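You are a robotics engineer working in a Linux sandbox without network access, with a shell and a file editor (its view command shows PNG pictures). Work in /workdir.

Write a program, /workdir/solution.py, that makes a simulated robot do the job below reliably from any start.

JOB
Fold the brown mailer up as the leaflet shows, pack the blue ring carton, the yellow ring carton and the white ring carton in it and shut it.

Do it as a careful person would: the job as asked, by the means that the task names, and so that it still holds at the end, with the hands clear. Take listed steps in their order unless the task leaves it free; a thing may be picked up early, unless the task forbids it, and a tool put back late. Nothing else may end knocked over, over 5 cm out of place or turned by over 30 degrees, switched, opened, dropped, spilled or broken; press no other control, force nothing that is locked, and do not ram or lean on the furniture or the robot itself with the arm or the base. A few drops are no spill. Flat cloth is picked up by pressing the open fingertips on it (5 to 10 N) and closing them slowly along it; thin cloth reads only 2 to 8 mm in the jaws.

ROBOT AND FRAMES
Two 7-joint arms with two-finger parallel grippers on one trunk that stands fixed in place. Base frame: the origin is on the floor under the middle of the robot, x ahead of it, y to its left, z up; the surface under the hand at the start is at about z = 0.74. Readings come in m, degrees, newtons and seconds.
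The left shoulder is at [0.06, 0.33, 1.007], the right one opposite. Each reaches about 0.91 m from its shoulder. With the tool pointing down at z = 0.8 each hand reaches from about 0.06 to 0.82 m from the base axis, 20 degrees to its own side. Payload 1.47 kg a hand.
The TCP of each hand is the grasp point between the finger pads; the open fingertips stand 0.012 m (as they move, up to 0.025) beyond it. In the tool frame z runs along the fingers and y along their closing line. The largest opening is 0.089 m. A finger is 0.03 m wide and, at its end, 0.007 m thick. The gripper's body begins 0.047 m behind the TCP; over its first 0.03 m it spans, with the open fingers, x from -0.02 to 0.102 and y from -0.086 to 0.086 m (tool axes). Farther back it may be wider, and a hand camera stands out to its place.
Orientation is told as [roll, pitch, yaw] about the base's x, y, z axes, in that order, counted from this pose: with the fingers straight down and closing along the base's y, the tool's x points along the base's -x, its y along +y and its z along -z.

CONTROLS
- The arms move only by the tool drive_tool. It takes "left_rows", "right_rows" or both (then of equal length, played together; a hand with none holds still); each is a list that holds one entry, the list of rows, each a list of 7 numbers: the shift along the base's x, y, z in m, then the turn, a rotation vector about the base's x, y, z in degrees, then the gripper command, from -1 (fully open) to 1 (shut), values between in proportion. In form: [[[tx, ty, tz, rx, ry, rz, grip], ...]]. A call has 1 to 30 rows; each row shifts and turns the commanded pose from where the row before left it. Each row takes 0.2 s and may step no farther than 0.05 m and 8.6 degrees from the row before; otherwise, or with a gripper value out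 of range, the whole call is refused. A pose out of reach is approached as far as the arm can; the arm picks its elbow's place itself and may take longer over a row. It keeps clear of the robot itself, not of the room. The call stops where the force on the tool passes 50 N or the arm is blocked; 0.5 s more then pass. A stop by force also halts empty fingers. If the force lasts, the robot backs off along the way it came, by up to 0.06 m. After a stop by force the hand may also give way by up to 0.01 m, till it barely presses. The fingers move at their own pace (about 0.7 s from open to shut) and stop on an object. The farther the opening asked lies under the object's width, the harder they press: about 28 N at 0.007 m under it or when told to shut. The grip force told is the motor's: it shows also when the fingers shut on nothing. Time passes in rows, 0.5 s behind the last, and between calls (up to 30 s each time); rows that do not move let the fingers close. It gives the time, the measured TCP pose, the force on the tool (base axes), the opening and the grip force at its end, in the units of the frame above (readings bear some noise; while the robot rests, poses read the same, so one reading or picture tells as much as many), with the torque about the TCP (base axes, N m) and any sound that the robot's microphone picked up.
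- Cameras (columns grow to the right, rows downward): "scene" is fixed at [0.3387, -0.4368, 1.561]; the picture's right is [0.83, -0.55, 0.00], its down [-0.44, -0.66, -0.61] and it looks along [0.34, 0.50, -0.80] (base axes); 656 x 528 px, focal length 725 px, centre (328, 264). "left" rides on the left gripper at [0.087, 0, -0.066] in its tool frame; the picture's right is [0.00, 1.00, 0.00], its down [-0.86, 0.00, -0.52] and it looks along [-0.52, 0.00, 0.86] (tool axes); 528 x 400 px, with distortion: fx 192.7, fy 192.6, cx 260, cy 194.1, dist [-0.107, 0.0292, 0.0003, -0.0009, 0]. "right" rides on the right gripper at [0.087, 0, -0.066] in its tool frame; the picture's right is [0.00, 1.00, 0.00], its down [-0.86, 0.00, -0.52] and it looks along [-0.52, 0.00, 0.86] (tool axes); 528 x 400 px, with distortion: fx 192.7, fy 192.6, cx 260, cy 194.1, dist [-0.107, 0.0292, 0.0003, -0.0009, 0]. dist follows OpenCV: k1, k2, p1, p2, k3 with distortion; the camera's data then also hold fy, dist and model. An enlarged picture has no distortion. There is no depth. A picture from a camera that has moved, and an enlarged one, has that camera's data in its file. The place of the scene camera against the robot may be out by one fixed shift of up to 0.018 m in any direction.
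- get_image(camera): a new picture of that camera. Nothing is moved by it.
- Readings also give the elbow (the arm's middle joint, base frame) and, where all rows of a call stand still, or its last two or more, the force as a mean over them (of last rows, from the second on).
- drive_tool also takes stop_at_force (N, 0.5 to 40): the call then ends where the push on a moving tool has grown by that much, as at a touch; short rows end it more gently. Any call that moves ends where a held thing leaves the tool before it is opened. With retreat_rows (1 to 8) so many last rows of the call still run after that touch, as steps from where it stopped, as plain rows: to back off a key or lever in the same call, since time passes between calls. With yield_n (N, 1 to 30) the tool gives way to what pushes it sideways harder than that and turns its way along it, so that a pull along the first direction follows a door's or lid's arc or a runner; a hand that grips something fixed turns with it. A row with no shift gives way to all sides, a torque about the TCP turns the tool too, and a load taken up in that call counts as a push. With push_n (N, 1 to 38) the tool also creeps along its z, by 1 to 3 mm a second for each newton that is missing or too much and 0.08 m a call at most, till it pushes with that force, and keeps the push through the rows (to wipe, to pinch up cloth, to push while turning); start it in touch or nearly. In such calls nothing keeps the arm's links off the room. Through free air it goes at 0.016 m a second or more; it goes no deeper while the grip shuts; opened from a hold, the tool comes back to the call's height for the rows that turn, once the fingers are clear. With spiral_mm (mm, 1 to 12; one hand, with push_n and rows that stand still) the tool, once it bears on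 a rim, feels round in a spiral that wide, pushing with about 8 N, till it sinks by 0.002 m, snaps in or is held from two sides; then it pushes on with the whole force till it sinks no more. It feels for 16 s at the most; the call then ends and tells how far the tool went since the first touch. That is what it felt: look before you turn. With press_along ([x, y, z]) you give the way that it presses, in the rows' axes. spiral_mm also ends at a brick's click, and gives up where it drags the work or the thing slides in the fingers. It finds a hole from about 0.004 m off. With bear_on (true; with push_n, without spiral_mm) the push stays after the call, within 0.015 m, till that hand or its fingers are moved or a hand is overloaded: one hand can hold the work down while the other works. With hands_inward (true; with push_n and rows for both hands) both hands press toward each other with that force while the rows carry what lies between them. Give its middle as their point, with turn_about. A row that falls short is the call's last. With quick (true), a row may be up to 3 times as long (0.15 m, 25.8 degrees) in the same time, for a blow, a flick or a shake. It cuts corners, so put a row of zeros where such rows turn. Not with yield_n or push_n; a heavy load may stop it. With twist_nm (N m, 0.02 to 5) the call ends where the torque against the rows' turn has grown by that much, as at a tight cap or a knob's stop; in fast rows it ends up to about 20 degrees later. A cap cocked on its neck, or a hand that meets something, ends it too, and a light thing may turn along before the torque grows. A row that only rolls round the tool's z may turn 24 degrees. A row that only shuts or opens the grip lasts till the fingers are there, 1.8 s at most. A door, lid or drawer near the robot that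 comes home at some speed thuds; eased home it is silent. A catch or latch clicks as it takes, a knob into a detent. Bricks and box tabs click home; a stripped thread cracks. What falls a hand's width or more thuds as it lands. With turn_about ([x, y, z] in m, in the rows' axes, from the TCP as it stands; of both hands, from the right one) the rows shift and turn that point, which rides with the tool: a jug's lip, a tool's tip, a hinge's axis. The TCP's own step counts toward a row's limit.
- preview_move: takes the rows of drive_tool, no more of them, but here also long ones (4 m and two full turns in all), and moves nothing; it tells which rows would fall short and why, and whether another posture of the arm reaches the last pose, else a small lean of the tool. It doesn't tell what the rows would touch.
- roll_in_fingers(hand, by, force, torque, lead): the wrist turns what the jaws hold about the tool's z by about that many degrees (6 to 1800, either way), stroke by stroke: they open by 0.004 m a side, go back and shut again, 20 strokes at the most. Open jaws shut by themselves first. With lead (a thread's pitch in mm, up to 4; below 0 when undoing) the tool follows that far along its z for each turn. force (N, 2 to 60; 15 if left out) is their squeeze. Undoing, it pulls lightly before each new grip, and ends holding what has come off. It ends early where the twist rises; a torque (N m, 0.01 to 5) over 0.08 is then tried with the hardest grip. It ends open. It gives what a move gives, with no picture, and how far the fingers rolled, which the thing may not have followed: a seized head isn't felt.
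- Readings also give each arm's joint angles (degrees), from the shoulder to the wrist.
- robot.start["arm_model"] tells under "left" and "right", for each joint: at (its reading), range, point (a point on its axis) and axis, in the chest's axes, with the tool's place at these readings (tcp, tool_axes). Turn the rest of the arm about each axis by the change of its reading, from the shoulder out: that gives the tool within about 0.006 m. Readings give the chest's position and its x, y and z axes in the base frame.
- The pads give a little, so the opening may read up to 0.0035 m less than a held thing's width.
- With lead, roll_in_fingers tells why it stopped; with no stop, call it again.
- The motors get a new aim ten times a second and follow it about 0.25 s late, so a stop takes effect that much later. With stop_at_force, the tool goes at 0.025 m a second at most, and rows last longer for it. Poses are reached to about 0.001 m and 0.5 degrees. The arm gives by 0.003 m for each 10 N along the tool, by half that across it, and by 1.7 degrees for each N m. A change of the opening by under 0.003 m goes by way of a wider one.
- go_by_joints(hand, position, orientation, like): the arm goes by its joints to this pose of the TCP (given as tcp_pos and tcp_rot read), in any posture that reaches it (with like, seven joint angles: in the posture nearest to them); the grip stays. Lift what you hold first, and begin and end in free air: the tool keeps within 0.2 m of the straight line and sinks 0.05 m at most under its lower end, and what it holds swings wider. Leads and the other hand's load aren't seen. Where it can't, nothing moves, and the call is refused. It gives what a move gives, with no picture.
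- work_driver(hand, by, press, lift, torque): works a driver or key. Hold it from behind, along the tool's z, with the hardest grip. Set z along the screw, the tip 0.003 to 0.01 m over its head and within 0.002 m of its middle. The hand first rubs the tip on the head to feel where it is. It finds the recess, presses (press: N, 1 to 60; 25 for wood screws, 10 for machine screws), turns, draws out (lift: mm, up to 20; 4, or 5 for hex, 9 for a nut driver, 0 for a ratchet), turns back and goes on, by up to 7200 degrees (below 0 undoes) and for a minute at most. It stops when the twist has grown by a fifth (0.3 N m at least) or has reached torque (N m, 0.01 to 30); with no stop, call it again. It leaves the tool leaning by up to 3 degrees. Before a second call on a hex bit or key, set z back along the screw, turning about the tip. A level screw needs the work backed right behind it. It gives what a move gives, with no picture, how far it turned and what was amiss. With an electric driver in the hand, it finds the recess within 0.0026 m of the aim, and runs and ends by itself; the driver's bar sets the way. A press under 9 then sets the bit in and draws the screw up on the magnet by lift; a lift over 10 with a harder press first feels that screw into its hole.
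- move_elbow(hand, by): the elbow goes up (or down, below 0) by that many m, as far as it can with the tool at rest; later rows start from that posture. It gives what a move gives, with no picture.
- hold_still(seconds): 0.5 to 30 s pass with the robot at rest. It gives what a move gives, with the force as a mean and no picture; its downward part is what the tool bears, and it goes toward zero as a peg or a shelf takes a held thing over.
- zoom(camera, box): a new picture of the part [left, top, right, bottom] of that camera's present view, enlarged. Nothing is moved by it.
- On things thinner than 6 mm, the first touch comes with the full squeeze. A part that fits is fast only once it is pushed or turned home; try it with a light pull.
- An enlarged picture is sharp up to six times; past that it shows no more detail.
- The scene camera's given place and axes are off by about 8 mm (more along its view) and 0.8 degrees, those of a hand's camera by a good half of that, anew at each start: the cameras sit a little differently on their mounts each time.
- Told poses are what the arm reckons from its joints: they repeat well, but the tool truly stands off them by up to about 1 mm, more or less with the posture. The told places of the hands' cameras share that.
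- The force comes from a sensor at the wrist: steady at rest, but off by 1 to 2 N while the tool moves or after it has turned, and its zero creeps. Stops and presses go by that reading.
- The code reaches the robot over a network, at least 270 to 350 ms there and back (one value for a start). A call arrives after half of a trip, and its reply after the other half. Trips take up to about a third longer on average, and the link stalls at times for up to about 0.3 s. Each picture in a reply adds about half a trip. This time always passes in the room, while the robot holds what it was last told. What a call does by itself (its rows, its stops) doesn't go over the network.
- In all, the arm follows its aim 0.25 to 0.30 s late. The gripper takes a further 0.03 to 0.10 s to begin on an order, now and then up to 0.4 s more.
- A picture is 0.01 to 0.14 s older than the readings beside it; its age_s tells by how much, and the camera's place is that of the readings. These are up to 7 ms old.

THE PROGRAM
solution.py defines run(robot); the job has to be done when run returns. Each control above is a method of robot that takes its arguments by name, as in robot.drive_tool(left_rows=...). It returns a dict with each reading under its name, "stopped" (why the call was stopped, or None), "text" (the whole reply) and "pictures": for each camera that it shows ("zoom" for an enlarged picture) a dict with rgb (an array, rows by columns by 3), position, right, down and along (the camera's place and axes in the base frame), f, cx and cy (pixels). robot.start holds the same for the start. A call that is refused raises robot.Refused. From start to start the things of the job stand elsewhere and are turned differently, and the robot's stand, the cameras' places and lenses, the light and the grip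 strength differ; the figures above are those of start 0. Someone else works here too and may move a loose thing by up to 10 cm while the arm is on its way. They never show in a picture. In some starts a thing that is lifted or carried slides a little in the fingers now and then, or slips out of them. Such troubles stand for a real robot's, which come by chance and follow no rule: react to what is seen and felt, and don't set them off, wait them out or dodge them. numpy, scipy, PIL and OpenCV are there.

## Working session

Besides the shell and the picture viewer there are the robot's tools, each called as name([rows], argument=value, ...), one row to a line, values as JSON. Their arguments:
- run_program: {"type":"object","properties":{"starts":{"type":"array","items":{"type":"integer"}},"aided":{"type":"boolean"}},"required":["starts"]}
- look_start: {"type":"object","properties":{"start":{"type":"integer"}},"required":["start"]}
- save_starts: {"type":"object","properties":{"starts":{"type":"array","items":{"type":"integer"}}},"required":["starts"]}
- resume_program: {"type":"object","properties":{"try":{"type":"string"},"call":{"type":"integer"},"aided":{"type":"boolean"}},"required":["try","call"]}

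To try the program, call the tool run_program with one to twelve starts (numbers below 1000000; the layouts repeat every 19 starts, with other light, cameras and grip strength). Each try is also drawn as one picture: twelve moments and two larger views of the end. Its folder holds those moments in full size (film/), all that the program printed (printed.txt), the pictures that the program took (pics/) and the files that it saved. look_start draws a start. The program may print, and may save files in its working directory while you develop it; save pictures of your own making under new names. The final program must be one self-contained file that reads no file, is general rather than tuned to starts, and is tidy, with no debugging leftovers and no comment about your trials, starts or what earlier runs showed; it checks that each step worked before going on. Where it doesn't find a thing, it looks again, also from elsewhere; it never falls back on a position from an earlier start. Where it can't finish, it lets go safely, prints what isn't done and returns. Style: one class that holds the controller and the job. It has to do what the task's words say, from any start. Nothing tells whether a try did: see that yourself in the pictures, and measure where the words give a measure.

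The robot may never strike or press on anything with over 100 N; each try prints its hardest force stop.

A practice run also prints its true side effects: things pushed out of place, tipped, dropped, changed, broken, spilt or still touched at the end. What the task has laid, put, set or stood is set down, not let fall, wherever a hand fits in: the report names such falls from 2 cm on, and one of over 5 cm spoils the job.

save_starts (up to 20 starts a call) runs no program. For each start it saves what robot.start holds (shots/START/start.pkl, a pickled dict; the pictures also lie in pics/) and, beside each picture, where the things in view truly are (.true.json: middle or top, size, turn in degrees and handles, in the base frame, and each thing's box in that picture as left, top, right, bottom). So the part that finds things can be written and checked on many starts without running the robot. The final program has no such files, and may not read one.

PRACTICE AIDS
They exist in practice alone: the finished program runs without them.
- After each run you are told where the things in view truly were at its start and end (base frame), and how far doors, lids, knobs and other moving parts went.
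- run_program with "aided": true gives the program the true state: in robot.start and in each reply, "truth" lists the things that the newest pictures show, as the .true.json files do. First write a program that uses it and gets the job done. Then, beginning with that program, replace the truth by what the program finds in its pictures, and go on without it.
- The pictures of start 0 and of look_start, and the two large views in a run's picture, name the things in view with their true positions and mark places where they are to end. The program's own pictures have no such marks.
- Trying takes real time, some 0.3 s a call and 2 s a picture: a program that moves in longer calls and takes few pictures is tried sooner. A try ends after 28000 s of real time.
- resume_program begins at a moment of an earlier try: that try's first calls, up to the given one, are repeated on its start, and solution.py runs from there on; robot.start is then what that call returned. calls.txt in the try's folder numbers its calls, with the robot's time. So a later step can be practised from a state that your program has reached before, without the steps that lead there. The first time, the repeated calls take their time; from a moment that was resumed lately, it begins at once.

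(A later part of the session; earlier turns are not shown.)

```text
truly, at the start (base frame, m): brown mailer middle [0.569, -0.108, 0.741], turned -40.0 degrees; blue ring carton middle [0.622, 0.238, 0.754], turned 20.0 degrees; brown mailer inside top [0.572, -0.105, 0.743], turned -40.0 degrees; yellow ring carton middle [0.756, 0.249, 0.754], turned 20.0 degrees; white ring carton middle [0.739, -0.365, 0.754], turned 35.0 degrees; pink wax ring middle [0.5, 0.785, 0.765], turned 0.0 degrees; brown mailer left front ear middle [0.425, -0.098, 0.741], turned to -0.0 degrees (shut 90.0, open 0.0); brown mailer front wall middle [0.515, -0.174, 0.741], turned to 0.0 degrees (shut 90.0, open 0.0); sprue base middle [0.615, 0.64, 0.793], turned -90.0 degrees; pink wax ring middle [0.6, 0.785, 0.765], turned 0.0 degrees; brown mailer left outer wall middle [0.474, -0.029, 0.741], turned to -0.0 degrees (shut 90.0, open 0.0); brown mailer left wall top middle [0.451, -0.01, 0.741], turned to 0.0 degrees (shut 90.0, open 0.0); pink wax ring middle [0.5, 0.885, 0.765], turned 0.0 degrees; steel flask middle [0.615, 0.455, 0.807], turned -90.0 degrees; brown mailer left inner wall middle [0.427, 0.01, 0.741], turned to 0.0 degrees (shut 90.0, open 0.0); brown mailer right front ear middle [0.607, -0.248, 0.741], turned to -0.0 degrees (shut 90.0, open 0.0)
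truly, at the end (base frame, m): brown mailer right wall top middle [0.485, -0.104, 0.797], turned to 88.7 degrees (shut 90.0, open 0.0); brown mailer left wall top middle [0.485, 0.082, 0.797], turned to 88.0 degrees (shut 90.0, open 0.0); brown mailer right outer wall middle [0.485, -0.107, 0.769], turned to 89.5 degrees (shut 90.0, open 0.0); brown mailer right lid wing middle [0.485, -0.096, 0.774], turned to 88.9 degrees (shut 90.0, open 0.0); brown mailer right inner wall middle [0.485, -0.1, 0.77], turned to 90.5 degrees (shut 90.0, open 0.0); brown mailer left outer wall middle [0.485, 0.085, 0.769], turned to 89.5 degrees (shut 90.0, open 0.0); brown mailer left lid wing middle [0.485, 0.074, 0.774], turned to 89.1 degrees (shut 90.0, open 0.0); brown mailer left inner wall middle [0.485, 0.078, 0.77], turned to 91.2 degrees (shut 90.0, open 0.0); brown mailer lid middle [0.485, -0.011, 0.794], turned to 91.0 degrees (shut 90.0, open 0.0); brown mailer front wall middle [0.427, -0.011, 0.769], turned to 89.0 degrees (shut 90.0, open 0.0); brown mailer tuck flap middle [0.43, -0.011, 0.768], turned to 88.5 degrees (shut 90.0, open 0.0); brown mailer back wall middle [0.542, -0.011, 0.769], turned to 91.4 degrees (shut 90.0, open 0.0); steel flask middle [0.615, 0.455, 0.807], turned -90.0 degrees
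truly, parts that move: brown mailer left front ear turns from 90 (shut) to 0 (open) degrees: -0 at the start, -3.3 to 163.9 on the way, 89.5 at the end; brown mailer front wall turns from 90 (shut) to 0 (open) degrees: 0 at the start, -2.9 to 136.5 on the way, 89 at the end; brown mailer left outer wall turns from 90 (shut) to 0 (open) degrees: -0 at the start, -0 to 90.4 on the way, 89.5 at the end; brown mailer left wall top turns from 90 (shut) to 0 (open) degrees: 0 at the start, 0 to 92 on the way, 88 at the end; brown mailer left inner wall turns from 90 (shut) to 0 (open) degrees: 0 at the start, 0 to 109.2 on the way, 91.2 at the end; brown mailer right front ear turns from 90 (shut) to 0 (open) degrees: -0 at the start, -3.2 to 162.5 on the way, 89.5 at the end; brown mailer left lid wing turns from 90 (shut) to 0 (open) degrees: 0 at the start, 0 to 172 on the way, 89.1 at the end; brown mailer left back ear turns from 90 (shut) to 0 (open) degrees: 0 at the start, -9.2 to 157.4 on the way, 89.5 at the end
Could not pack the blue carton: stopped in row 8 (left hand): the held thing left the tool; the commanded pose is now the measured one
The mailer is packed and shut.

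start 51: the program ran to its end; ended at 863 s after 393 calls; force stops 0; side effects: none; picture: runs/038_start51/film.png
truly, at the start (base frame, m): brown mailer middle [0.584, -0.022, 0.741], turned -114.0 degrees; blue ring carton middle [0.662, 0.249, 0.754], turned -76.0 degrees; brown mailer inside top [0.588, -0.024, 0.743], turned -114.0 degrees; yellow ring carton middle [0.819, 0.181, 0.754], turned 9.0 degrees; white ring carton middle [0.574, -0.379, 0.754], turned 57.0 degrees; brown mailer right inner wall middle [0.508, -0.191, 0.741], turned to 0.0 degrees (shut 90.0, open 0.0); brown mailer right front ear middle [0.459, -0.095, 0.741], turned to -0.0 degrees (shut 90.0, open 0.0); brown mailer right wall top middle [0.521, -0.163, 0.741], turned to 0.0 degrees (shut 90.0, open 0.0); brown mailer right outer wall middle [0.533, -0.135, 0.741], turned to -0.0 degrees (shut 90.0, open 0.0); brown mailer right back ear middle [0.612, -0.164, 0.741], turned to 0.0 degrees (shut 90.0, open 0.0); brown mailer front wall middle [0.507, 0.012, 0.741], turned to 0.0 degrees (shut 90.0, open 0.0); brown mailer left front ear middle [0.556, 0.119, 0.741], turned to -0.0 degrees (shut 90.0, open 0.0); brown mailer back wall middle [0.662, -0.057, 0.741], turned to -0.0 degrees (shut 90.0, open 0.0); brown mailer left outer wall middle [0.635, 0.09, 0.741], turned to -0.0 degrees (shut 90.0, open 0.0); brown mailer right lid wing middle [0.696, -0.187, 0.741], turned to 0.0 degrees (shut 90.0, open 0.0); brown mailer left wall top middle [0.647, 0.118, 0.741], turned to 0.0 degrees (shut 90.0, open 0.0)
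truly, at the end (base frame, m): brown mailer right wall top middle [0.539, -0.095, 0.797], turned to 89.2 degrees (shut 90.0, open 0.0); brown mailer left wall top middle [0.534, 0.09, 0.797], turned to 89.0 degrees (shut 90.0, open 0.0); brown mailer right outer wall middle [0.539, -0.098, 0.769], turned to 89.5 degrees (shut 90.0, open 0.0); brown mailer right lid wing middle [0.539, -0.087, 0.774], turned to 88.9 degrees (shut 90.0, open 0.0); brown mailer right inner wall middle [0.539, -0.091, 0.77], turned to 90.0 degrees (shut 90.0, open 0.0); brown mailer left outer wall middle [0.534, 0.094, 0.769], turned to 89.5 degrees (shut 90.0, open 0.0); brown mailer left lid wing middle [0.534, 0.082, 0.774], turned to 88.9 degrees (shut 90.0, open 0.0); brown mailer left inner wall middle [0.534, 0.086, 0.77], turned to 90.3 degrees (shut 90.0, open 0.0); brown mailer lid middle [0.537, -0.002, 0.794], turned to 91.0 degrees (shut 90.0, open 0.0); brown mailer front wall middle [0.478, -0.004, 0.769], turned to 89.0 degrees (shut 90.0, open 0.0); brown mailer tuck flap middle [0.481, -0.004, 0.768], turned to 88.5 degrees (shut 90.0, open 0.0); brown mailer back wall middle [0.593, -0.001, 0.769], turned to 91.4 degrees (shut 90.0, open 0.0); steel flask middle [0.665, 0.405, 0.807], turned -90.0 degrees
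truly, parts that move: brown mailer right inner wall turns from 90 (shut) to 0 (open) degrees: 0 at the start, 0 to 107.5 on the way, 90 at the end; brown mailer right front ear turns from 90 (shut) to 0 (open) degrees: -0 at the start, -1.2 to 164.1 on the way, 89.5 at the end; brown mailer right wall top turns from 90 (shut) to 0 (open) degrees: 0 at the start, 0 to 94.5 on the way, 89.2 at the end; brown mailer right outer wall turns from 90 (shut) to 0 (open) degrees: -0 at the start, -0 to 90.4 on the way, 89.5 at the end; brown mailer right back ear turns from 90 (shut) to 0 (open) degrees: 0 at the start, -27.5 to 156.1 on the way, 89.5 at the end; brown mailer front wall turns from 90 (shut) to 0 (open) degrees: 0 at the start, -3.1 to 134.8 on the way, 89 at the end; brown mailer left front ear turns from 90 (shut) to 0 (open) degrees: -0 at the start, -1.2 to 163.4 on the way, 89.5 at the end; brown mailer back wall turns from 90 (shut) to 0 (open) degrees: -0 at the start, -0.2 to 146.9 on the way, 91.4 at the end
The mailer is packed and shut.

start 53: the program ran to its end; ended at 1000 s after 455 calls; force stops 0; side effects: none; picture: runs/038_start53/film.png
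truly, at the start (base frame, m): brown mailer middle [0.554, 0.015, 0.741], turned -103.0 degrees; blue ring carton middle [0.542, 0.297, 0.754], turned 111.0 degrees; brown mailer inside top [0.558, 0.014, 0.743], turned -103.0 degrees; yellow ring carton middle [0.755, 0.246, 0.754], turned -92.0 degrees; white ring carton middle [0.796, -0.273, 0.754], turned -89.0 degrees; brown mailer right inner wall middle [0.513, -0.165, 0.741], turned to 0.0 degrees (shut 90.0, open 0.0); brown mailer right wall top middle [0.52, -0.135, 0.741], turned to 0.0 degrees (shut 90.0, open 0.0); brown mailer left front ear middle [0.498, 0.148, 0.741], turned to -0.0 degrees (shut 90.0, open 0.0); brown mailer right outer wall middle [0.527, -0.105, 0.741], turned to -0.0 degrees (shut 90.0, open 0.0); brown mailer right front ear middle [0.446, -0.081, 0.741], turned to -0.0 degrees (shut 90.0, open 0.0); brown mailer right back ear middle [0.61, -0.118, 0.741], turned to 0.0 degrees (shut 90.0, open 0.0); brown mailer left inner wall middle [0.595, 0.195, 0.741], turned to 0.0 degrees (shut 90.0, open 0.0); brown mailer left wall top middle [0.588, 0.166, 0.741], turned to 0.0 degrees (shut 90.0, open 0.0); brown mailer left outer wall middle [0.581, 0.136, 0.741], turned to -0.0 degrees (shut 90.0, open 0.0); brown mailer front wall middle [0.471, 0.034, 0.741], turned to 0.0 degrees (shut 90.0, open 0.0); brown mailer right lid wing middle [0.696, -0.124, 0.741], turned to 0.0 degrees (shut 90.0, open 0.0)
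truly, at the end (base frame, m): brown mailer inside top [0.551, 0.02, 0.743], turned -86.0 degrees; brown mailer right wall top middle [0.553, -0.073, 0.797], turned to 89.3 degrees (shut 90.0, open 0.0); brown mailer left wall top middle [0.54, 0.112, 0.797], turned to 86.9 degrees (shut 90.0, open 0.0); brown mailer right outer wall middle [0.554, -0.076, 0.769], turned to 89.5 degrees (shut 90.0, open 0.0); brown mailer left outer wall middle [0.539, 0.116, 0.769], turned to 89.5 degrees (shut 90.0, open 0.0); brown mailer right lid wing middle [0.553, -0.065, 0.774], turned to 89.1 degrees (shut 90.0, open 0.0); brown mailer right inner wall middle [0.553, -0.069, 0.77], turned to 89.9 degrees (shut 90.0, open 0.0); brown mailer left lid wing middle [0.54, 0.104, 0.774], turned to 90.0 degrees (shut 90.0, open 0.0); brown mailer left inner wall middle [0.54, 0.108, 0.77], turned to 92.3 degrees (shut 90.0, open 0.0); brown mailer lid middle [0.547, 0.02, 0.794], turned to 91.0 degrees (shut 90.0, open 0.0); brown mailer front wall middle [0.488, 0.016, 0.769], turned to 88.5 degrees (shut 90.0, open 0.0); brown mailer tuck flap middle [0.492, 0.016, 0.768], turned to 88.5 degrees (shut 90.0, open 0.0); brown mailer back wall middle [0.603, 0.024, 0.769], turned to 91.4 degrees (shut 90.0, open 0.0); steel flask middle [0.665, 0.505, 0.807], turned -90.0 degrees
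truly, parts that move: brown mailer right inner wall turns from 90 (shut) to 0 (open) degrees: 0 at the start, 0 to 107.5 on the way, 89.9 at the end; brown mailer right wall top turns from 90 (shut) to 0 (open) degrees: 0 at the start, 0 to 92.9 on the way, 89.3 at the end; brown mailer left front ear turns from 90 (shut) to 0 (open) degrees: -0 at the start, -0 to 163.5 on the way, 89.5 at the end; brown mailer right outer wall turns from 90 (shut) to 0 (open) degrees: -0 at the start, -0 to 90.4 on the way, 89.5 at the end; brown mailer right front ear turns from 90 (shut) to 0 (open) degrees: -0 at the start, -0 to 164.9 on the way, 89.5 at the end; brown mailer right back ear turns from 90 (shut) to 0 (open) degrees: 0 at the start, -27.2 to 155.5 on the way, 89.5 at the end; brown mailer left inner wall turns from 90 (shut) to 0 (open) degrees: 0 at the start, 0 to 108.9 on the way, 92.3 at the end; brown mailer left wall top turns from 90 (shut) to 0 (open) degrees: 0 at the start, 0 to 90 on the way, 86.9 at the end
Could not clear the white carton out of the way: stopped in row 15 (right hand): the held thing left the tool; the commanded pose is now the measured one
Could not clear the white carton out of the way: the fingers don't hold the carton by its sides
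The mailer is packed and shut.

start 54: the program ran to its end; ended at 1079 s after 480 calls; force stops 0; side effects: none; picture: runs/038_start54/film.png
truly, at the start (base frame, m): brown mailer middle [0.498, 0.074, 0.741], turned -91.0 degrees; blue ring carton middle [0.582, 0.338, 0.754], turned 153.0 degrees; brown mailer inside top [0.502, 0.074, 0.743], turned -91.0 degrees; yellow ring carton middle [0.723, 0.434, 0.754], turned 169.0 degrees; white ring carton middle [0.572, -0.263, 0.754], turned 160.0 degrees; brown mailer right outer wall middle [0.496, -0.049, 0.741], turned to -0.0 degrees (shut 90.0, open 0.0); brown mailer right wall top middle [0.496, -0.08, 0.741], turned to 0.0 degrees (shut 90.0, open 0.0); brown mailer right front ear middle [0.412, -0.042, 0.741], turned to -0.0 degrees (shut 90.0, open 0.0); brown mailer right inner wall middle [0.495, -0.111, 0.741], turned to 0.0 degrees (shut 90.0, open 0.0); steel flask middle [0.615, 0.555, 0.807], turned -90.0 degrees; brown mailer right back ear middle [0.58, -0.045, 0.741], turned to 0.0 degrees (shut 90.0, open 0.0); brown mailer front wall middle [0.413, 0.075, 0.741], turned to 0.0 degrees (shut 90.0, open 0.0); brown mailer left inner wall middle [0.5, 0.259, 0.741], turned to 0.0 degrees (shut 90.0, open 0.0); brown mailer left wall top middle [0.5, 0.228, 0.741], turned to 0.0 degrees (shut 90.0, open 0.0); brown mailer back wall middle [0.583, 0.073, 0.741], turned to -0.0 degrees (shut 90.0, open 0.0); brown mailer right lid wing middle [0.666, -0.033, 0.741], turned to 0.0 degrees (shut 90.0, open 0.0)
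truly, at the end (base frame, m): brown mailer right wall top middle [0.453, -0.013, 0.797], turned to 88.3 degrees (shut 90.0, open 0.0); brown mailer left wall top middle [0.46, 0.173, 0.797], turned to 89.0 degrees (shut 90.0, open 0.0); brown mailer right outer wall middle [0.452, -0.016, 0.769], turned to 89.5 degrees (shut 90.0, open 0.0); brown mailer right lid wing middle [0.453, -0.005, 0.774], turned to 89.5 degrees (shut 90.0, open 0.0); brown mailer right inner wall middle [0.453, -0.009, 0.77], turned to 91.0 degrees (shut 90.0, open 0.0); brown mailer left outer wall middle [0.46, 0.176, 0.769], turned to 89.5 degrees (shut 90.0, open 0.0); brown mailer left lid wing middle [0.46, 0.164, 0.774], turned to 89.7 degrees (shut 90.0, open 0.0); brown mailer left inner wall middle [0.46, 0.169, 0.77], turned to 90.2 degrees (shut 90.0, open 0.0); brown mailer lid middle [0.457, 0.08, 0.794], turned to 91.0 degrees (shut 90.0, open 0.0); brown mailer front wall middle [0.398, 0.082, 0.769], turned to 89.0 degrees (shut 90.0, open 0.0); brown mailer tuck flap middle [0.401, 0.082, 0.768], turned to 88.5 degrees (shut 90.0, open 0.0); brown mailer back wall middle [0.513, 0.078, 0.769], turned to 91.4 degrees (shut 90.0, open 0.0); steel flask middle [0.615, 0.555, 0.807], turned -90.0 degrees
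truly, parts that move: brown mailer right outer wall turns from 90 (shut) to 0 (open) degrees: -0 at the start, -0 to 90.4 on the way, 89.5 at the end; brown mailer right wall top turns from 90 (shut) to 0 (open) degrees: 0 at the start, 0 to 91.8 on the way, 88.3 at the end; brown mailer right front ear turns from 90 (shut) to 0 (open) degrees: -0 at the start, -0.1 to 165.1 on the way, 89.5 at the end; brown mailer right inner wall turns from 90 (shut) to 0 (open) degrees: 0 at the start, 0 to 106.8 on the way, 91 at the end; brown mailer right back ear turns from 90 (shut) to 0 (open) degrees: 0 at the start, -27.8 to 155.2 on the way, 89.5 at the end; brown mailer front wall turns from 90 (shut) to 0 (open) degrees: 0 at the start, -3 to 134.1 on the way, 89 at the end; brown mailer left inner wall turns from 90 (shut) to 0 (open) degrees: 0 at the start, 0 to 101.3 on the way, 90.2 at the end; brown mailer left wall top turns from 90 (shut) to 0 (open) degrees: 0 at the start, 0 to 92.2 on the way, 89 at the end
Could not pack the white carton: it found no way there; nothing moved
Could not pack the white carton: the fingers missed the front wall
The mailer is packed and shut.

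start 58: the program ran to its end; ended at 947 s after 429 calls; force stops 0; side effects: none; picture: runs/038_start58/film.png
truly, at the start (base frame, m): brown mailer middle [0.365, 0.043, 0.741], turned -102.0 degrees; blue ring carton middle [0.539, 0.316, 0.754], turned 100.0 degrees; brown mailer inside top [0.369, 0.042, 0.743], turned -102.0 degrees; yellow ring carton middle [0.363, 0.286, 0.754], turned -63.0 degrees; white ring carton middle [0.405, -0.338, 0.754], turned -94.0 degrees; steel flask middle [0.465, 0.455, 0.807], turned -90.0 degrees; brown mailer left inner wall middle [0.402, 0.224, 0.741], turned to 0.0 degrees (shut 90.0, open 0.0); brown mailer right back ear middle [0.424, -0.089, 0.741], turned to 0.0 degrees (shut 90.0, open 0.0); brown mailer right lid wing middle [0.51, -0.094, 0.741], turned to 0.0 degrees (shut 90.0, open 0.0); brown mailer left wall top middle [0.396, 0.194, 0.741], turned to 0.0 degrees (shut 90.0, open 0.0); brown mailer back wall middle [0.449, 0.026, 0.741], turned to -0.0 degrees (shut 90.0, open 0.0); brown mailer lid middle [0.53, 0.009, 0.741], turned to -0.0 degrees (shut 90.0, open 0.0); brown mailer right outer wall middle [0.34, -0.078, 0.741], turned to -0.0 degrees (shut 90.0, open 0.0); brown mailer right wall top middle [0.334, -0.109, 0.741], turned to 0.0 degrees (shut 90.0, open 0.0); brown mailer left outer wall middle [0.39, 0.164, 0.741], turned to -0.0 degrees (shut 90.0, open 0.0); brown mailer left back ear middle [0.471, 0.141, 0.741], turned to 0.0 degrees (shut 90.0, open 0.0)
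truly, at the end (base frame, m): brown mailer right wall top middle [0.473, -0.089, 0.797], turned to 88.4 degrees (shut 90.0, open 0.0); brown mailer left wall top middle [0.473, 0.096, 0.797], turned to 88.1 degrees (shut 90.0, open 0.0); brown mailer right outer wall middle [0.473, -0.092, 0.769], turned to 89.5 degrees (shut 90.0, open 0.0); brown mailer right lid wing middle [0.473, -0.081, 0.774], turned to 88.9 degrees (shut 90.0, open 0.0); brown mailer right inner wall middle [0.473, -0.085, 0.77], turned to 90.8 degrees (shut 90.0, open 0.0); brown mailer left outer wall middle [0.473, 0.1, 0.769], turned to 89.5 degrees (shut 90.0, open 0.0); brown mailer left lid wing middle [0.473, 0.088, 0.774], turned to 90.0 degrees (shut 90.0, open 0.0); brown mailer left inner wall middle [0.473, 0.093, 0.77], turned to 91.1 degrees (shut 90.0, open 0.0); brown mailer lid middle [0.473, 0.004, 0.794], turned to 91.0 degrees (shut 90.0, open 0.0); brown mailer front wall middle [0.415, 0.004, 0.769], turned to 89.0 degrees (shut 90.0, open 0.0); brown mailer tuck flap middle [0.418, 0.004, 0.768], turned to 88.5 degrees (shut 90.0, open 0.0); brown mailer back wall middle [0.53, 0.004, 0.769], turned to 91.3 degrees (shut 90.0, open 0.0); steel flask middle [0.465, 0.455, 0.807], turned -90.0 degrees; leaflet middle [0.798, -0.059, 0.873], turned -87.0 degrees
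truly, parts that move: brown mailer left inner wall turns from 90 (shut) to 0 (open) degrees: 0 at the start, 0 to 110.2 on the way, 91.1 at the end; brown mailer right back ear turns from 90 (shut) to 0 (open) degrees: 0 at the start, -34.6 to 159.2 on the way, 89.5 at the end; brown mailer right lid wing turns from 90 (shut) to 0 (open) degrees: 0 at the start, 0 to 171.7 on the way, 88.9 at the end; brown mailer left wall top turns from 90 (shut) to 0 (open) degrees: 0 at the start, 0 to 91.5 on the way, 88.1 at the end; brown mailer back wall turns from 90 (shut) to 0 (open) degrees: -0 at the start, -0.3 to 149.1 on the way, 91.3 at the end; brown mailer lid turns from 90 (shut) to 0 (open) degrees: -0 at the start, -42.8 to 91 on the way, 91 at the end; brown mailer right outer wall turns from 90 (shut) to 0 (open) degrees: -0 at the start, -0 to 90.4 on the way, 89.5 at the end; brown mailer right wall top turns from 90 (shut) to 0 (open) degrees: 0 at the start, 0 to 92.8 on the way, 88.4 at the end
The mailer is packed and shut.

start 60: the program ran to its end; ended at 847 s after 395 calls; force stops 0; side effects: none; picture: runs/038_start60/film.png
truly, at the start (base frame, m): brown mailer middle [0.552, 0.073, 0.741], turned -110.0 degrees; blue ring carton middle [0.597, 0.442, 0.754], turned -86.0 degrees; brown mailer inside top [0.555, 0.072, 0.743], turned -110.0 degrees; yellow ring carton middle [0.537, 0.354, 0.754], turned -85.0 degrees; white ring carton middle [0.59, -0.293, 0.754], turned 19.0 degrees; brown mailer left front ear middle [0.514, 0.213, 0.741], turned to -0.0 degrees (shut 90.0, open 0.0); brown mailer left inner wall middle [0.615, 0.246, 0.741], turned to 0.0 degrees (shut 90.0, open 0.0); brown mailer left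 wall top middle [0.605, 0.218, 0.741], turned to 0.0 degrees (shut 90.0, open 0.0); brown mailer left outer wall middle [0.594, 0.189, 0.741], turned to -0.0 degrees (shut 90.0, open 0.0); brown mailer right outer wall middle [0.509, -0.043, 0.741], turned to -0.0 degrees (shut 90.0, open 0.0); brown mailer right wall top middle [0.498, -0.072, 0.741], turned to 0.0 degrees (shut 90.0, open 0.0); brown mailer right inner wall middle [0.488, -0.1, 0.741], turned to 0.0 degrees (shut 90.0, open 0.0); brown mailer right front ear middle [0.432, -0.008, 0.741], turned to -0.0 degrees (shut 90.0, open 0.0); brown mailer right back ear middle [0.589, -0.066, 0.741], turned to 0.0 degrees (shut 90.0, open 0.0); brown mailer left back ear middle [0.671, 0.155, 0.741], turned to 0.0 degrees (shut 90.0, open 0.0); brown mailer front wall middle [0.472, 0.103, 0.741], turned to 0.0 degrees (shut 90.0, open 0.0)
truly, at the end (base frame, m): brown mailer middle [0.553, 0.074, 0.741], turned -85.0 degrees; blue ring carton middle [0.597, 0.442, 0.754], turned -86.0 degrees; brown mailer inside top [0.557, 0.075, 0.743], turned -85.0 degrees; yellow ring carton middle [0.499, 0.455, 0.754], turned -145.0 degrees; white ring carton middle [0.59, -0.293, 0.754], turned 19.0 degrees; brown mailer left lid wing middle [0.626, 0.185, 0.85], turned to -0.0 degrees (shut 90.0, open 0.0); brown mailer left wall top middle [0.546, 0.167, 0.797], turned to 80.6 degrees (shut 90.0, open 0.0); brown mailer right wall top middle [0.561, -0.018, 0.797], turned to 88.2 degrees (shut 90.0, open 0.0); brown mailer right lid wing middle [0.64, -0.023, 0.851], turned to 8.4 degrees (shut 90.0, open 0.0); brown mailer right front ear middle [0.527, -0.021, 0.77], turned to 89.4 degrees (shut 90.0,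 open 0.0); brown mailer left outer wall middle [0.545, 0.17, 0.769], turned to 89.5 degrees (shut 90.0, open 0.0); brown mailer right outer wall middle [0.561, -0.021, 0.769], turned to 89.4 degrees (shut 90.0, open 0.0); brown mailer left front ear middle [0.511, 0.164, 0.77], turned to 89.5 degrees (shut 90.0, open 0.0); brown mailer left inner wall middle [0.546, 0.163, 0.771], turned to 98.5 degrees (shut 90.0, open 0.0); brown mailer right inner wall middle [0.561, -0.014, 0.77], turned to 91.1 degrees (shut 90.0, open 0.0); brown mailer left back ear middle [0.58, 0.169, 0.77], turned to 89.5 degrees (shut 90.0, open 0.0)
truly, parts that move: brown mailer left front ear turns from 90 (shut) to 0 (open) degrees: -0 at the start, -0 to 160.6 on the way, 89.5 at the end; brown mailer left inner wall turns from 90 (shut) to 0 (open) degrees: 0 at the start, 0 to 108.8 on the way, 98.5 at the end; brown mailer left wall top turns from 90 (shut) to 0 (open) degrees: 0 at the start, 0 to 85.6 on the way, 80.6 at the end; brown mailer left outer wall turns from 90 (shut) to 0 (open) degrees: -0 at the start, -0 to 90.5 on the way, 89.5 at the end; brown mailer right outer wall turns from 90 (shut) to 0 (open) degrees: -0 at the start, -0 to 90.5 on the way, 89.4 at the end; brown mailer right wall top turns from 90 (shut) to 0 (open) degrees: 0 at the start, 0 to 90.5 on the way, 88.2 at the end; brown mailer right inner wall turns from 90 (shut) to 0 (open) degrees: 0 at the start, 0 to 110 on the way, 91.1 at the end; brown mailer right front ear turns from 90 (shut) to 0 (open) degrees: -0 at the start, -0 to 162.5 on the way, 89.4 at the end
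Could not raise and roll the right side wall: the top stands at only 40 degrees
Could not raise and roll the right side wall: the top stands at only 40 degrees
Could not raise and roll the right side wall: the top stands at only 45 degrees
Could not raise and roll the right side wall: the top stands at only 40 degrees
Could not raise and roll the right side wall: the top stands at only 40 degrees
Not done: raise and roll the right side wall; click the right wall's tabs home; pack the blue carton; pack the yellow carton; pack the white carton; fold the right wing; bend the tuck flap; fold the left wing; shut the lid

start 62: the program ran to its end; ended at 936 s after 432 calls; force stops 0; side effects: none; picture: runs/038_start62/film.png
truly, at the start (base frame, m): brown mailer middle [0.55, 0.038, 0.741], turned -90.0 degrees; blue ring carton middle [0.608, 0.414, 0.754], turned -159.0 degrees; brown mailer inside top [0.554, 0.038, 0.743], turned -90.0 degrees; yellow ring carton middle [0.652, 0.272, 0.754], turned 158.0 degrees; white ring carton middle [0.548, -0.255, 0.754], turned -45.0 degrees; brown mailer right front ear middle [0.465, -0.079, 0.741], turned to -0.0 degrees (shut 90.0, open 0.0); brown mailer right outer wall middle [0.549, -0.085, 0.741], turned to -0.0 degrees (shut 90.0, open 0.0); brown mailer right wall top middle [0.549, -0.116, 0.741], turned to 0.0 degrees (shut 90.0, open 0.0); brown mailer right inner wall middle [0.549, -0.147, 0.741], turned to 0.0 degrees (shut 90.0, open 0.0); brown mailer front wall middle [0.465, 0.039, 0.741], turned to 0.0 degrees (shut 90.0, open 0.0); brown mailer right back ear middle [0.633, -0.08, 0.741], turned to 0.0 degrees (shut 90.0, open 0.0); brown mailer left front ear middle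 [0.467, 0.156, 0.741], turned to -0.0 degrees (shut 90.0, open 0.0); brown mailer left inner wall middle [0.551, 0.223, 0.741], turned to 0.0 degrees (shut 90.0, open 0.0); brown mailer back wall middle [0.635, 0.038, 0.741], turned to -0.0 degrees (shut 90.0, open 0.0); brown mailer left wall top middle [0.551, 0.192, 0.741], turned to 0.0 degrees (shut 90.0, open 0.0); brown mailer left outer wall middle [0.551, 0.162, 0.741], turned to -0.0 degrees (shut 90.0, open 0.0)
truly, at the end (base frame, m): brown mailer right wall top middle [0.484, -0.016, 0.797], turned to 88.6 degrees (shut 90.0, open 0.0); brown mailer left wall top middle [0.488, 0.169, 0.797], turned to 88.7 degrees (shut 90.0, open 0.0); brown mailer right outer wall middle [0.483, -0.02, 0.769], turned to 89.5 degrees (shut 90.0, open 0.0); brown mailer right lid wing middle [0.484, -0.008, 0.774], turned to 89.4 degrees (shut 90.0, open 0.0); brown mailer right inner wall middle [0.484, -0.013, 0.77], turned to 90.6 degrees (shut 90.0, open 0.0); brown mailer left outer wall middle [0.489, 0.172, 0.769], turned to 89.5 degrees (shut 90.0, open 0.0); brown mailer left lid wing middle [0.488, 0.161, 0.774], turned to 88.9 degrees (shut 90.0, open 0.0); brown mailer left inner wall middle [0.488, 0.165, 0.77], turned to 90.6 degrees (shut 90.0, open 0.0); brown mailer lid middle [0.486, 0.076, 0.794], turned to 91.0 degrees (shut 90.0, open 0.0); brown mailer front wall middle [0.428, 0.078, 0.769], turned to 88.2 degrees (shut 90.0, open 0.0); brown mailer tuck flap middle [0.431, 0.078, 0.768], turned to 88.5 degrees (shut 90.0, open 0.0); brown mailer back wall middle [0.543, 0.075, 0.769], turned to 91.4 degrees (shut 90.0, open 0.0); steel flask middle [0.615, 0.555, 0.807], turned -90.0 degrees
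truly, parts that move: brown mailer right front ear turns from 90 (shut) to 0 (open) degrees: -0 at the start, -4.9 to 162.4 on the way, 89.5 at the end; brown mailer right outer wall turns from 90 (shut) to 0 (open) degrees: -0 at the start, -0 to 90.4 on the way, 89.5 at the end; brown mailer right wall top turns from 90 (shut) to 0 (open) degrees: 0 at the start, 0 to 95.6 on the way, 88.6 at the end; brown mailer right inner wall turns from 90 (shut) to 0 (open) degrees: 0 at the start, 0 to 109.7 on the way, 90.6 at the end; brown mailer front wall turns from 90 (shut) to 0 (open) degrees: 0 at the start, -2.9 to 137.5 on the way, 88.2 at the end; brown mailer right back ear turns from 90 (shut) to 0 (open) degrees: 0 at the start, -24.2 to 154.7 on the way, 89.5 at the end; brown mailer left front ear turns from 90 (shut) to 0 (open) degrees: -0 at the start, -5 to 162.7 on the way, 89.5 at the end; brown mailer left inner wall turns from 90 (shut) to 0 (open) degrees: 0 at the start, 0 to 108 on the way, 90.6 at the end
Could not clear the blue carton out of the way: the fingers don't hold the carton by its sides
The mailer is packed and shut.
```

```bash
cd /workdir/dev; wc -l p/*.py; cat p/head.py
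```

```text
  122 p/carry.py
  108 p/dbg.py
  268 p/fold.py
  279 p/head.py
   78 p/job.py
   84 p/lid.py
  148 p/move.py
  176 p/see.py
    4 p/tail.py
 1267 total
"""Fold a mailer from its blank, pack three ring cartons in it and shut it.

Lengths are in mm, angles in degrees.
A place is (x, y, turn) on the table. The mailer's own axes start at the middle of its base:
X to the right, Y toward the lid, Z up; at turn 0 the lid points away from the robot.
A pose of a hand is (x, y, z of the fingertips, yaw, lean toward x, lean toward y, opening).
"""
import itertools
import re
from types import SimpleNamespace

import cv2
import numpy as np
from scipy.ndimage import map_coordinates
from scipy.optimize import least_squares
from scipy.spatial.transform import Rotation

HANDS = ("left", "right")
SIGNS = {"left": 1, "right": -1}
SHOULDERS = {"left": (60, 330), "right": (60, -330)}
DOWN = np.diag([-1.0, 1, -1])
OPEN = 89.0
CARD = 3.0
FREE_HEIGHT = 155
TRIES = 5
CARTON_LIES = ((38, 60, 28), (28, 60, 38))
CARTON_SEATS = {"blue": (-48, 20), "yellow": (48, 20), "white": (0, -16)}
BOXED = {("front", 0): 88, ("back", 0): 88, ("lid", 0): -15, **dict.fromkeys(itertools.product(("front ear", "back ear"), (-1, 1)), 90)}
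NOTCH_PAIRS = np.array([((152.7, 72), (-152.7, -72)), ((152.7, -72), (-152.7, 72)),
                        ((152.7, -74.5), (-86.5, 234)), ((86.5, 234), (-152.7, -74.5))])


def both_sides(half):
    return half + [(-x, y) for x, y in reversed(half)]


def die_line():
    """For each (panel, side): its parent, how far out its crease lies, which way it extends, and its outline."""
    base, front, back, lid = ("base", 0), ("front", 0), ("back", 0), ("lid", 0)
    panels = {
        base: (None, 0, (0, 1), both_sides([(95.8, -57.4), (95.8, 57.4)])),
        front: (base, 57.4, (0, -1), both_sides([(4, -102.5), (10.5, -112.2), (93.7, -112.2), (93.7, -57.4)])),
        back: (base, 57.4, (0, 1), both_sides([(93.7, 57.4), (93.7, 112.7)])),
        lid: (back, 112.7, (0, 1), both_sides([(85, 112.7), (85, 224.2)])),
        ("flap", 0): (lid, 224.2, (0, 1), both_sides([(80, 224.2), (80, 254), (77, 264), (70, 271), (60, 273.5)])),
    }
    ear = np.array([(92.6, 60.2), (142, 60.2), (146.2, 64.3), (146.2, 95), (121, 108.8), (92.6, 110.5)])
    wing = np.array([(84.4, 115.8), (91.5, 116.3), (107, 128), (126, 154.5), (130.8, 164), (130.8, 202.5), (84.4, 218)])
    outer = np.array([(95.8, -58.9), (151.5, -58.9), (151.5, 58.9), (95.8, 58.9)])
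    top = np.array([(150.8, -55), (157.6, -55), (157.6, 55), (150.8, 55)])
    inner = np.array(both_sides([(55, 157.6), (52, 211), (41, 211), (41, 213.7), (19, 213.7), (19, 211)]))[:, ::-1]
    for side in (-1, 1):
        panels["front ear", side] = (front, 92.6, (side, 0), ear * (side, -1))
        panels["back ear", side] = (back, 92.6, (side, 0), ear * (side, 1))
        panels["wing", side] = (lid, 84.4, (side, 0), wing * (side, 1))
        panels["outer", side] = (base, 95.8, (side, 0), outer * (side, 1))
        panels["top", side] = (("outer", side), 150.8, (side, 0), top * (side, 1))
        panels["inner", side] = (("top", side), 157.6, (side, 0), inner * (side, 1))
    return panels


PANELS = die_line()


def side_wall(side):
    return [(name, side) for name in ("outer", "top", "inner")]


def wrap(degrees, period=360):
    return (degrees + period / 2) % period - period / 2


def polar(radius, degrees):
    return radius * np.array([np.cos(np.radians(degrees)), np.sin(np.radians(degrees))])


def rotation(axis, degrees):
    return Rotation.from_rotvec(np.radians(degrees) * np.asarray(axis, float)).as_matrix()


def placed(points, places, table):
    """Base-frame positions of a thing's own points, for one place or an array of places."""
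    points, places = np.asarray(points, float), np.asarray(places, float)
    x, y, turn = (places[..., i].reshape(places.shape[:-1] + (1,) * (points.ndim - 1)) for i in range(3))
    sin, cos = np.sin(np.radians(turn)), np.cos(np.radians(turn))
    right, ahead, up = np.moveaxis(points, -1, 0)
    return np.stack(np.broadcast_arrays(x + sin * right + cos * ahead, y - cos * right + sin * ahead, table + up), -1)


def beads(outline, spacing=7):
    """Points strung along a closed outline, its corners among them."""
    sides = zip(np.asarray(outline, float), np.roll(outline, -1, 0))
    return np.vstack([np.linspace(a, b, int(np.linalg.norm(b - a) / spacing) + 1, endpoint=False) for a, b in sides])


def dots(outline, spacing=20):
    """Points spread evenly inside an outline."""
    ticks = np.arange(-290.0, 291, spacing)
    inside = [dot for dot in itertools.product(ticks, ticks) if cv2.pointPolygonTest(np.float32(outline), dot, False) > 0]
    return np.reshape(inside, (-1, 2))


def folded(folds, points_of=beads):
    """Points and normal of each panel of a mailer whose creases are bent by these angles."""
    frames, shape = {None: (np.eye(3), np.array([0, 0, CARD / 2]))}, {}
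    for name, (parent, distance, (x, y), outline) in PANELS.items():
        (axes, origin), crease = frames[parent], distance * np.array([x, y, 0])
        bent = axes @ rotation([y, -x, 0], folds.get(name, 0))
        frames[name] = bent, origin + (axes - bent) @ crease
        shape[name] = points_of(outline) @ bent[:, :2].T + frames[name][1], bent[:, 2]
    return shape


def search(score, middle, spans, steps, rounds=3):
    """The best place on a grid that is refined round by round, and its score."""
    spans, steps = np.array(spans, float), np.array(steps, float)
    for _ in range(rounds):
        ticks = (np.arange(-(span // step), span // step + 1) * step for span, step in zip(spans, steps))
        grid = middle + np.array(list(itertools.product(*ticks)))
        scores = np.concatenate([score(part) for part in np.array_split(grid, len(grid) // 1000 + 1)])
        middle, spans, steps = grid[scores.argmax()], 1.4 * steps, steps / 3
    return middle, scores.max()


def make_view(picture):
    """A hand camera's picture, white-balanced on its grey parts, with maps of where it shows brown card."""
    rgb = cv2.GaussianBlur(picture["rgb"].astype(np.float32), (0, 0), 0.7) + 2
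    red, green, blue = np.moveaxis(rgb, -1, 0)
    grey = (abs(np.log(red / blue)) < 0.38) & (abs(np.log(green ** 2 / red / blue)) < 0.25) & (green > 35)
    rgb /= np.median(rgb[grey] / green[grey, None], axis=0) * np.median(green[grey])
    red, green, blue = np.moveaxis(rgb, -1, 0)
    hue = np.clip((red / green - 0.98) / 0.05, 0, 1) * np.clip((blue / red - 0.22) / 0.1, 0, 1)
    brown = hue * np.clip((red / blue - 1.25) / 0.3, 0, 1)
    hidden = cv2.dilate(((green < 0.42) & (brown < 0.3)).astype(np.uint8), np.ones((3, 3), np.uint8))
    return SimpleNamespace(
        rgb=rgb, card=hue * np.maximum(red - blue, 0), brown=2 * brown - 1,
        hidden=cv2.morphologyEx(hidden, cv2.MORPH_OPEN, np.ones((9, 9), np.uint8)) > 0,
        position=1000 * np.array(picture["position"]), axes=np.column_stack([picture[k] for k in ("right", "down", "along")]),
        focus=np.array([picture["f"], picture.get("fy", picture["f"])]), centre=np.array([picture["cx"], picture["cy"]]) - 0.5,
        lens=picture.get("dist", np.zeros(5)), error=np.zeros(6))


def project(view, points):
    """Pixels of base-frame points; view.error is the camera's shift and turn on its mount."""
    local = ((points - view.position) @ view.axes - view.error[:3]) @ rotation(view.error[3:], 1)
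    x, y = (np.clip(local[..., i] / np.maximum(local[..., 2], 1e-3), -4, 4) for i in (0, 1))
    (k1, k2, p1, p2, k3), r = view.lens, x * x + y * y
    radial = 1 + r * (k1 + r * (k2 + r * k3))
    bent = x * radial + 2 * p1 * x * y + p2 * (r + 2 * x * x), y * radial + 2 * p2 * x * y + p1 * (r + 2 * y * y)
    return np.stack(bent, -1) * view.focus + view.centre


def sample(image, pixels, outside=0.0):
    if image.ndim == 3:
        return np.stack([sample(image[..., i], pixels, outside) for i in range(3)], -1)
    return map_coordinates(np.asarray(image, np.float32), np.moveaxis(pixels[..., ::-1], -1, 0), order=1, cval=outside)


def silhouette(view, outlines):
    mask = np.zeros(view.card.shape, np.uint8)
    for outline in outlines:
        cv2.fillPoly(mask, [np.round(16 * project(view, outline)).astype(np.int32)], 1, shift=4)
    return mask


def match_edges(view, shape, panels, place, table, reach):
    """Pair points of these panels' outlines with the nearest border of brown card, up to reach pixels off.

    Gives the points (mailer's axes), their normals and the borders' offsets in the picture, and how many were sought.
    """
    mask = silhouette(view, [placed(outline, place, table) for outline, _ in shape.values()])
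    starts = np.vstack([shape[name][0] for name in panels])
    ends = np.vstack([np.roll(shape[name][0], -1, 0) for name in panels])
    faces = np.vstack([np.tile(CARD / 2 * shape[name][1], (len(shape[name][0]), 1)) for name in panels])
    points = (starts + ends) / 2
    pixels, ahead, raised = (project(view, placed(p, place, table)) for p in (points, ends, points + faces))
    normals = (ahead - pixels)[:, ::-1] * (1, -1) / np.linalg.norm(ahead - pixels + 1e-9, axis=1)[:, None]
    normals *= np.where(sample(mask, pixels + 3 * normals) > 0.5, -1, 1)[:, None]
    points += faces * np.sign(((raised - pixels) * normals).sum(1))[:, None]
    sought = (sample(mask, pixels - 3 * normals) > 0.5) & (sample(mask, pixels + 2 * normals, 1) < 0.5)
    sought &= (sample(mask | view.hidden, pixels + 6 * normals, 1) < 0.5) & (sample(view.hidden, pixels - 3 * normals, 1) < 0.5)
    offsets = np.arange(-reach - 2, reach + 2.1, 0.5)
    lines = pixels[:, None] + offsets[:, None] * normals[:, None]
    card = sample(view.card, lines, np.nan)
    drop, offsets = np.nan_to_num(card[:, :-8] - card[:, 8:]), offsets[4:-4]
    best = (drop * (1 - 0.3 * abs(offsets) / reach)).argmax(1)
    rows = np.arange(len(best))
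    found = sought & (drop[rows, best] > 0.08) & (drop[rows, best] > 0.5 * card[rows, best])
    weights = np.maximum(drop - 0.6 * drop[rows, best, None], 1e-9) * (abs(offsets - offsets[best, None]) < 4)
    borders = (pixels * normals).sum(1) + (weights * offsets).sum(1) / weights.sum(1)
    return points[found], normals[found], borders[found], sought.sum()


def tone(rgb, colour, ground):
    """How much like this colour each pixel is, from 0 to 1; white is judged against the ground's brightness."""
    red, green, blue = np.moveaxis(rgb, -1, 0)
    tones = {"blue": (np.log(blue / red) - 0.1) / 0.5,
             "yellow": (0.99 - (red + blue + 0.04) / 2 / green) / 0.08 * (red > green),
             "white": np.log(np.minimum(red, blue) / ground) / 0.45 * (blue > 0.7 * red)}
    return np.clip(tones[colour], 0, 1)


def top_corners(size):
    return np.array([(-1, -1, 2), (1, -1, 2), (1, 1, 2), (-1, 1, 2)]) * size / 2


def carton_score(view, tones, sides, size, places, floor):
    """How clearly a carton's edges show in a picture's tones at each of the places; sides is the tone of its sides."""
    corners, steps, middles = top_corners(size), [], []
    for level in (corners, corners * (1, 1, 0)):
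        starts = project(view, placed(level, places, floor))[:, :, None]
        edges = np.roll(starts, -1, 1) - starts
        pixels = starts + np.linspace(0.07, 0.93, 7)[:, None] * edges
        outward = edges[..., ::-1] * (-1, 1) / np.linalg.norm(edges + 1e-9, axis=-1, keepdims=True)
        steps.append(sum(sample(tones, pixels - gap * outward) - sample(tones, pixels + gap * outward, 1) for gap in (1.2, 2.5)).mean(2) / 2)
        middles.append(pixels)
    facing = ((middles[1] - middles[0]) * outward).sum(3).mean(2) > 0
    return np.where(facing, (1 - sides) * steps[0] + sides * steps[1], steps[0]).mean(1)


def tool_axes(pose):
    return rotation([-pose[5], pose[4], 0], 1) @ rotation([0, 0, 1], pose[3]) @ DOWN


def pose_from(tip, axes, like):
    """The pose with these tool axes; its yaw is counted on from that of like, whose opening it keeps."""
    up = -axes[:, 2]
    lean = np.degrees(up[:2] / np.sinc(np.arccos(min(up[2], 1)) / np.pi))
    level = rotation([lean[1], -lean[0], 0], 1) @ axes
    return np.r_[tip, like[3] + wrap(np.degrees(np.arctan2(-level[1, 0], -level[0, 0])) - like[3]), lean, like[6]]


def tip_length(opening):
    """How far the fingertips stand beyond the TCP."""
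    return np.sqrt(55.0 ** 2 - (opening / 2 - 9) ** 2) - 30


def tcp_of(pose):
    return pose[:3] - tool_axes(pose)[:, 2] * tip_length(pose[6])


def hand_boxes(opening):
    """Opposite corners of boxes round the fingers, their links, the body and the camera (tool axes, from the fingertips)."""
    half = opening / 2
    return np.array([((-16, half, -50), (16, half + 8, 0)), ((-16, -half - 8, -50), (16, -half, 0)),
                     ((-16, -half - 48, -90), (16, half + 48, -50)), ((-57, -50, -300), (40, 50, -73)), ((40, -18, -130), (112, 18, -90))])


def hits(pose, points):
    """How many of the points a hand at this pose would touch, or nearly."""
    local = (points - pose[:3]) @ tool_axes(pose)
    return sum(((local > low - 2) & (local < high + 2)).all(1).sum() for low, high in hand_boxes(pose[6]))


def row_between(start, end):
    turn = Rotation.from_matrix(tool_axes(end) @ tool_axes(start).T).as_rotvec(degrees=True)
    return np.r_[(tcp_of(end) - tcp_of(start)) / 1000, turn, np.clip(1 - 2 * end[6] / OPEN, -1, 1)].tolist()


def above(pose, height):
    return pose + [0, 0, height, 0, 0, 0, 0]


def at_least(pose, z):
    return above(pose, max(0, z - pose[2]))


def bearing(hand, point):
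    x, y = np.subtract(point[:2], SHOULDERS[hand])
    return np.degrees(np.arctan2(y, x))


def spin(hand, pose):
    """How far the wrist is wound at this pose; it runs from 5 to 355."""
    return SIGNS[hand] * (pose[3] - bearing(hand, pose))


def in_reach(hand, pose):
    return np.linalg.norm(pose[:2] + 4.3 * pose[4:6] - SHOULDERS[hand]) < 790 - 0.1 * pose[2]
```

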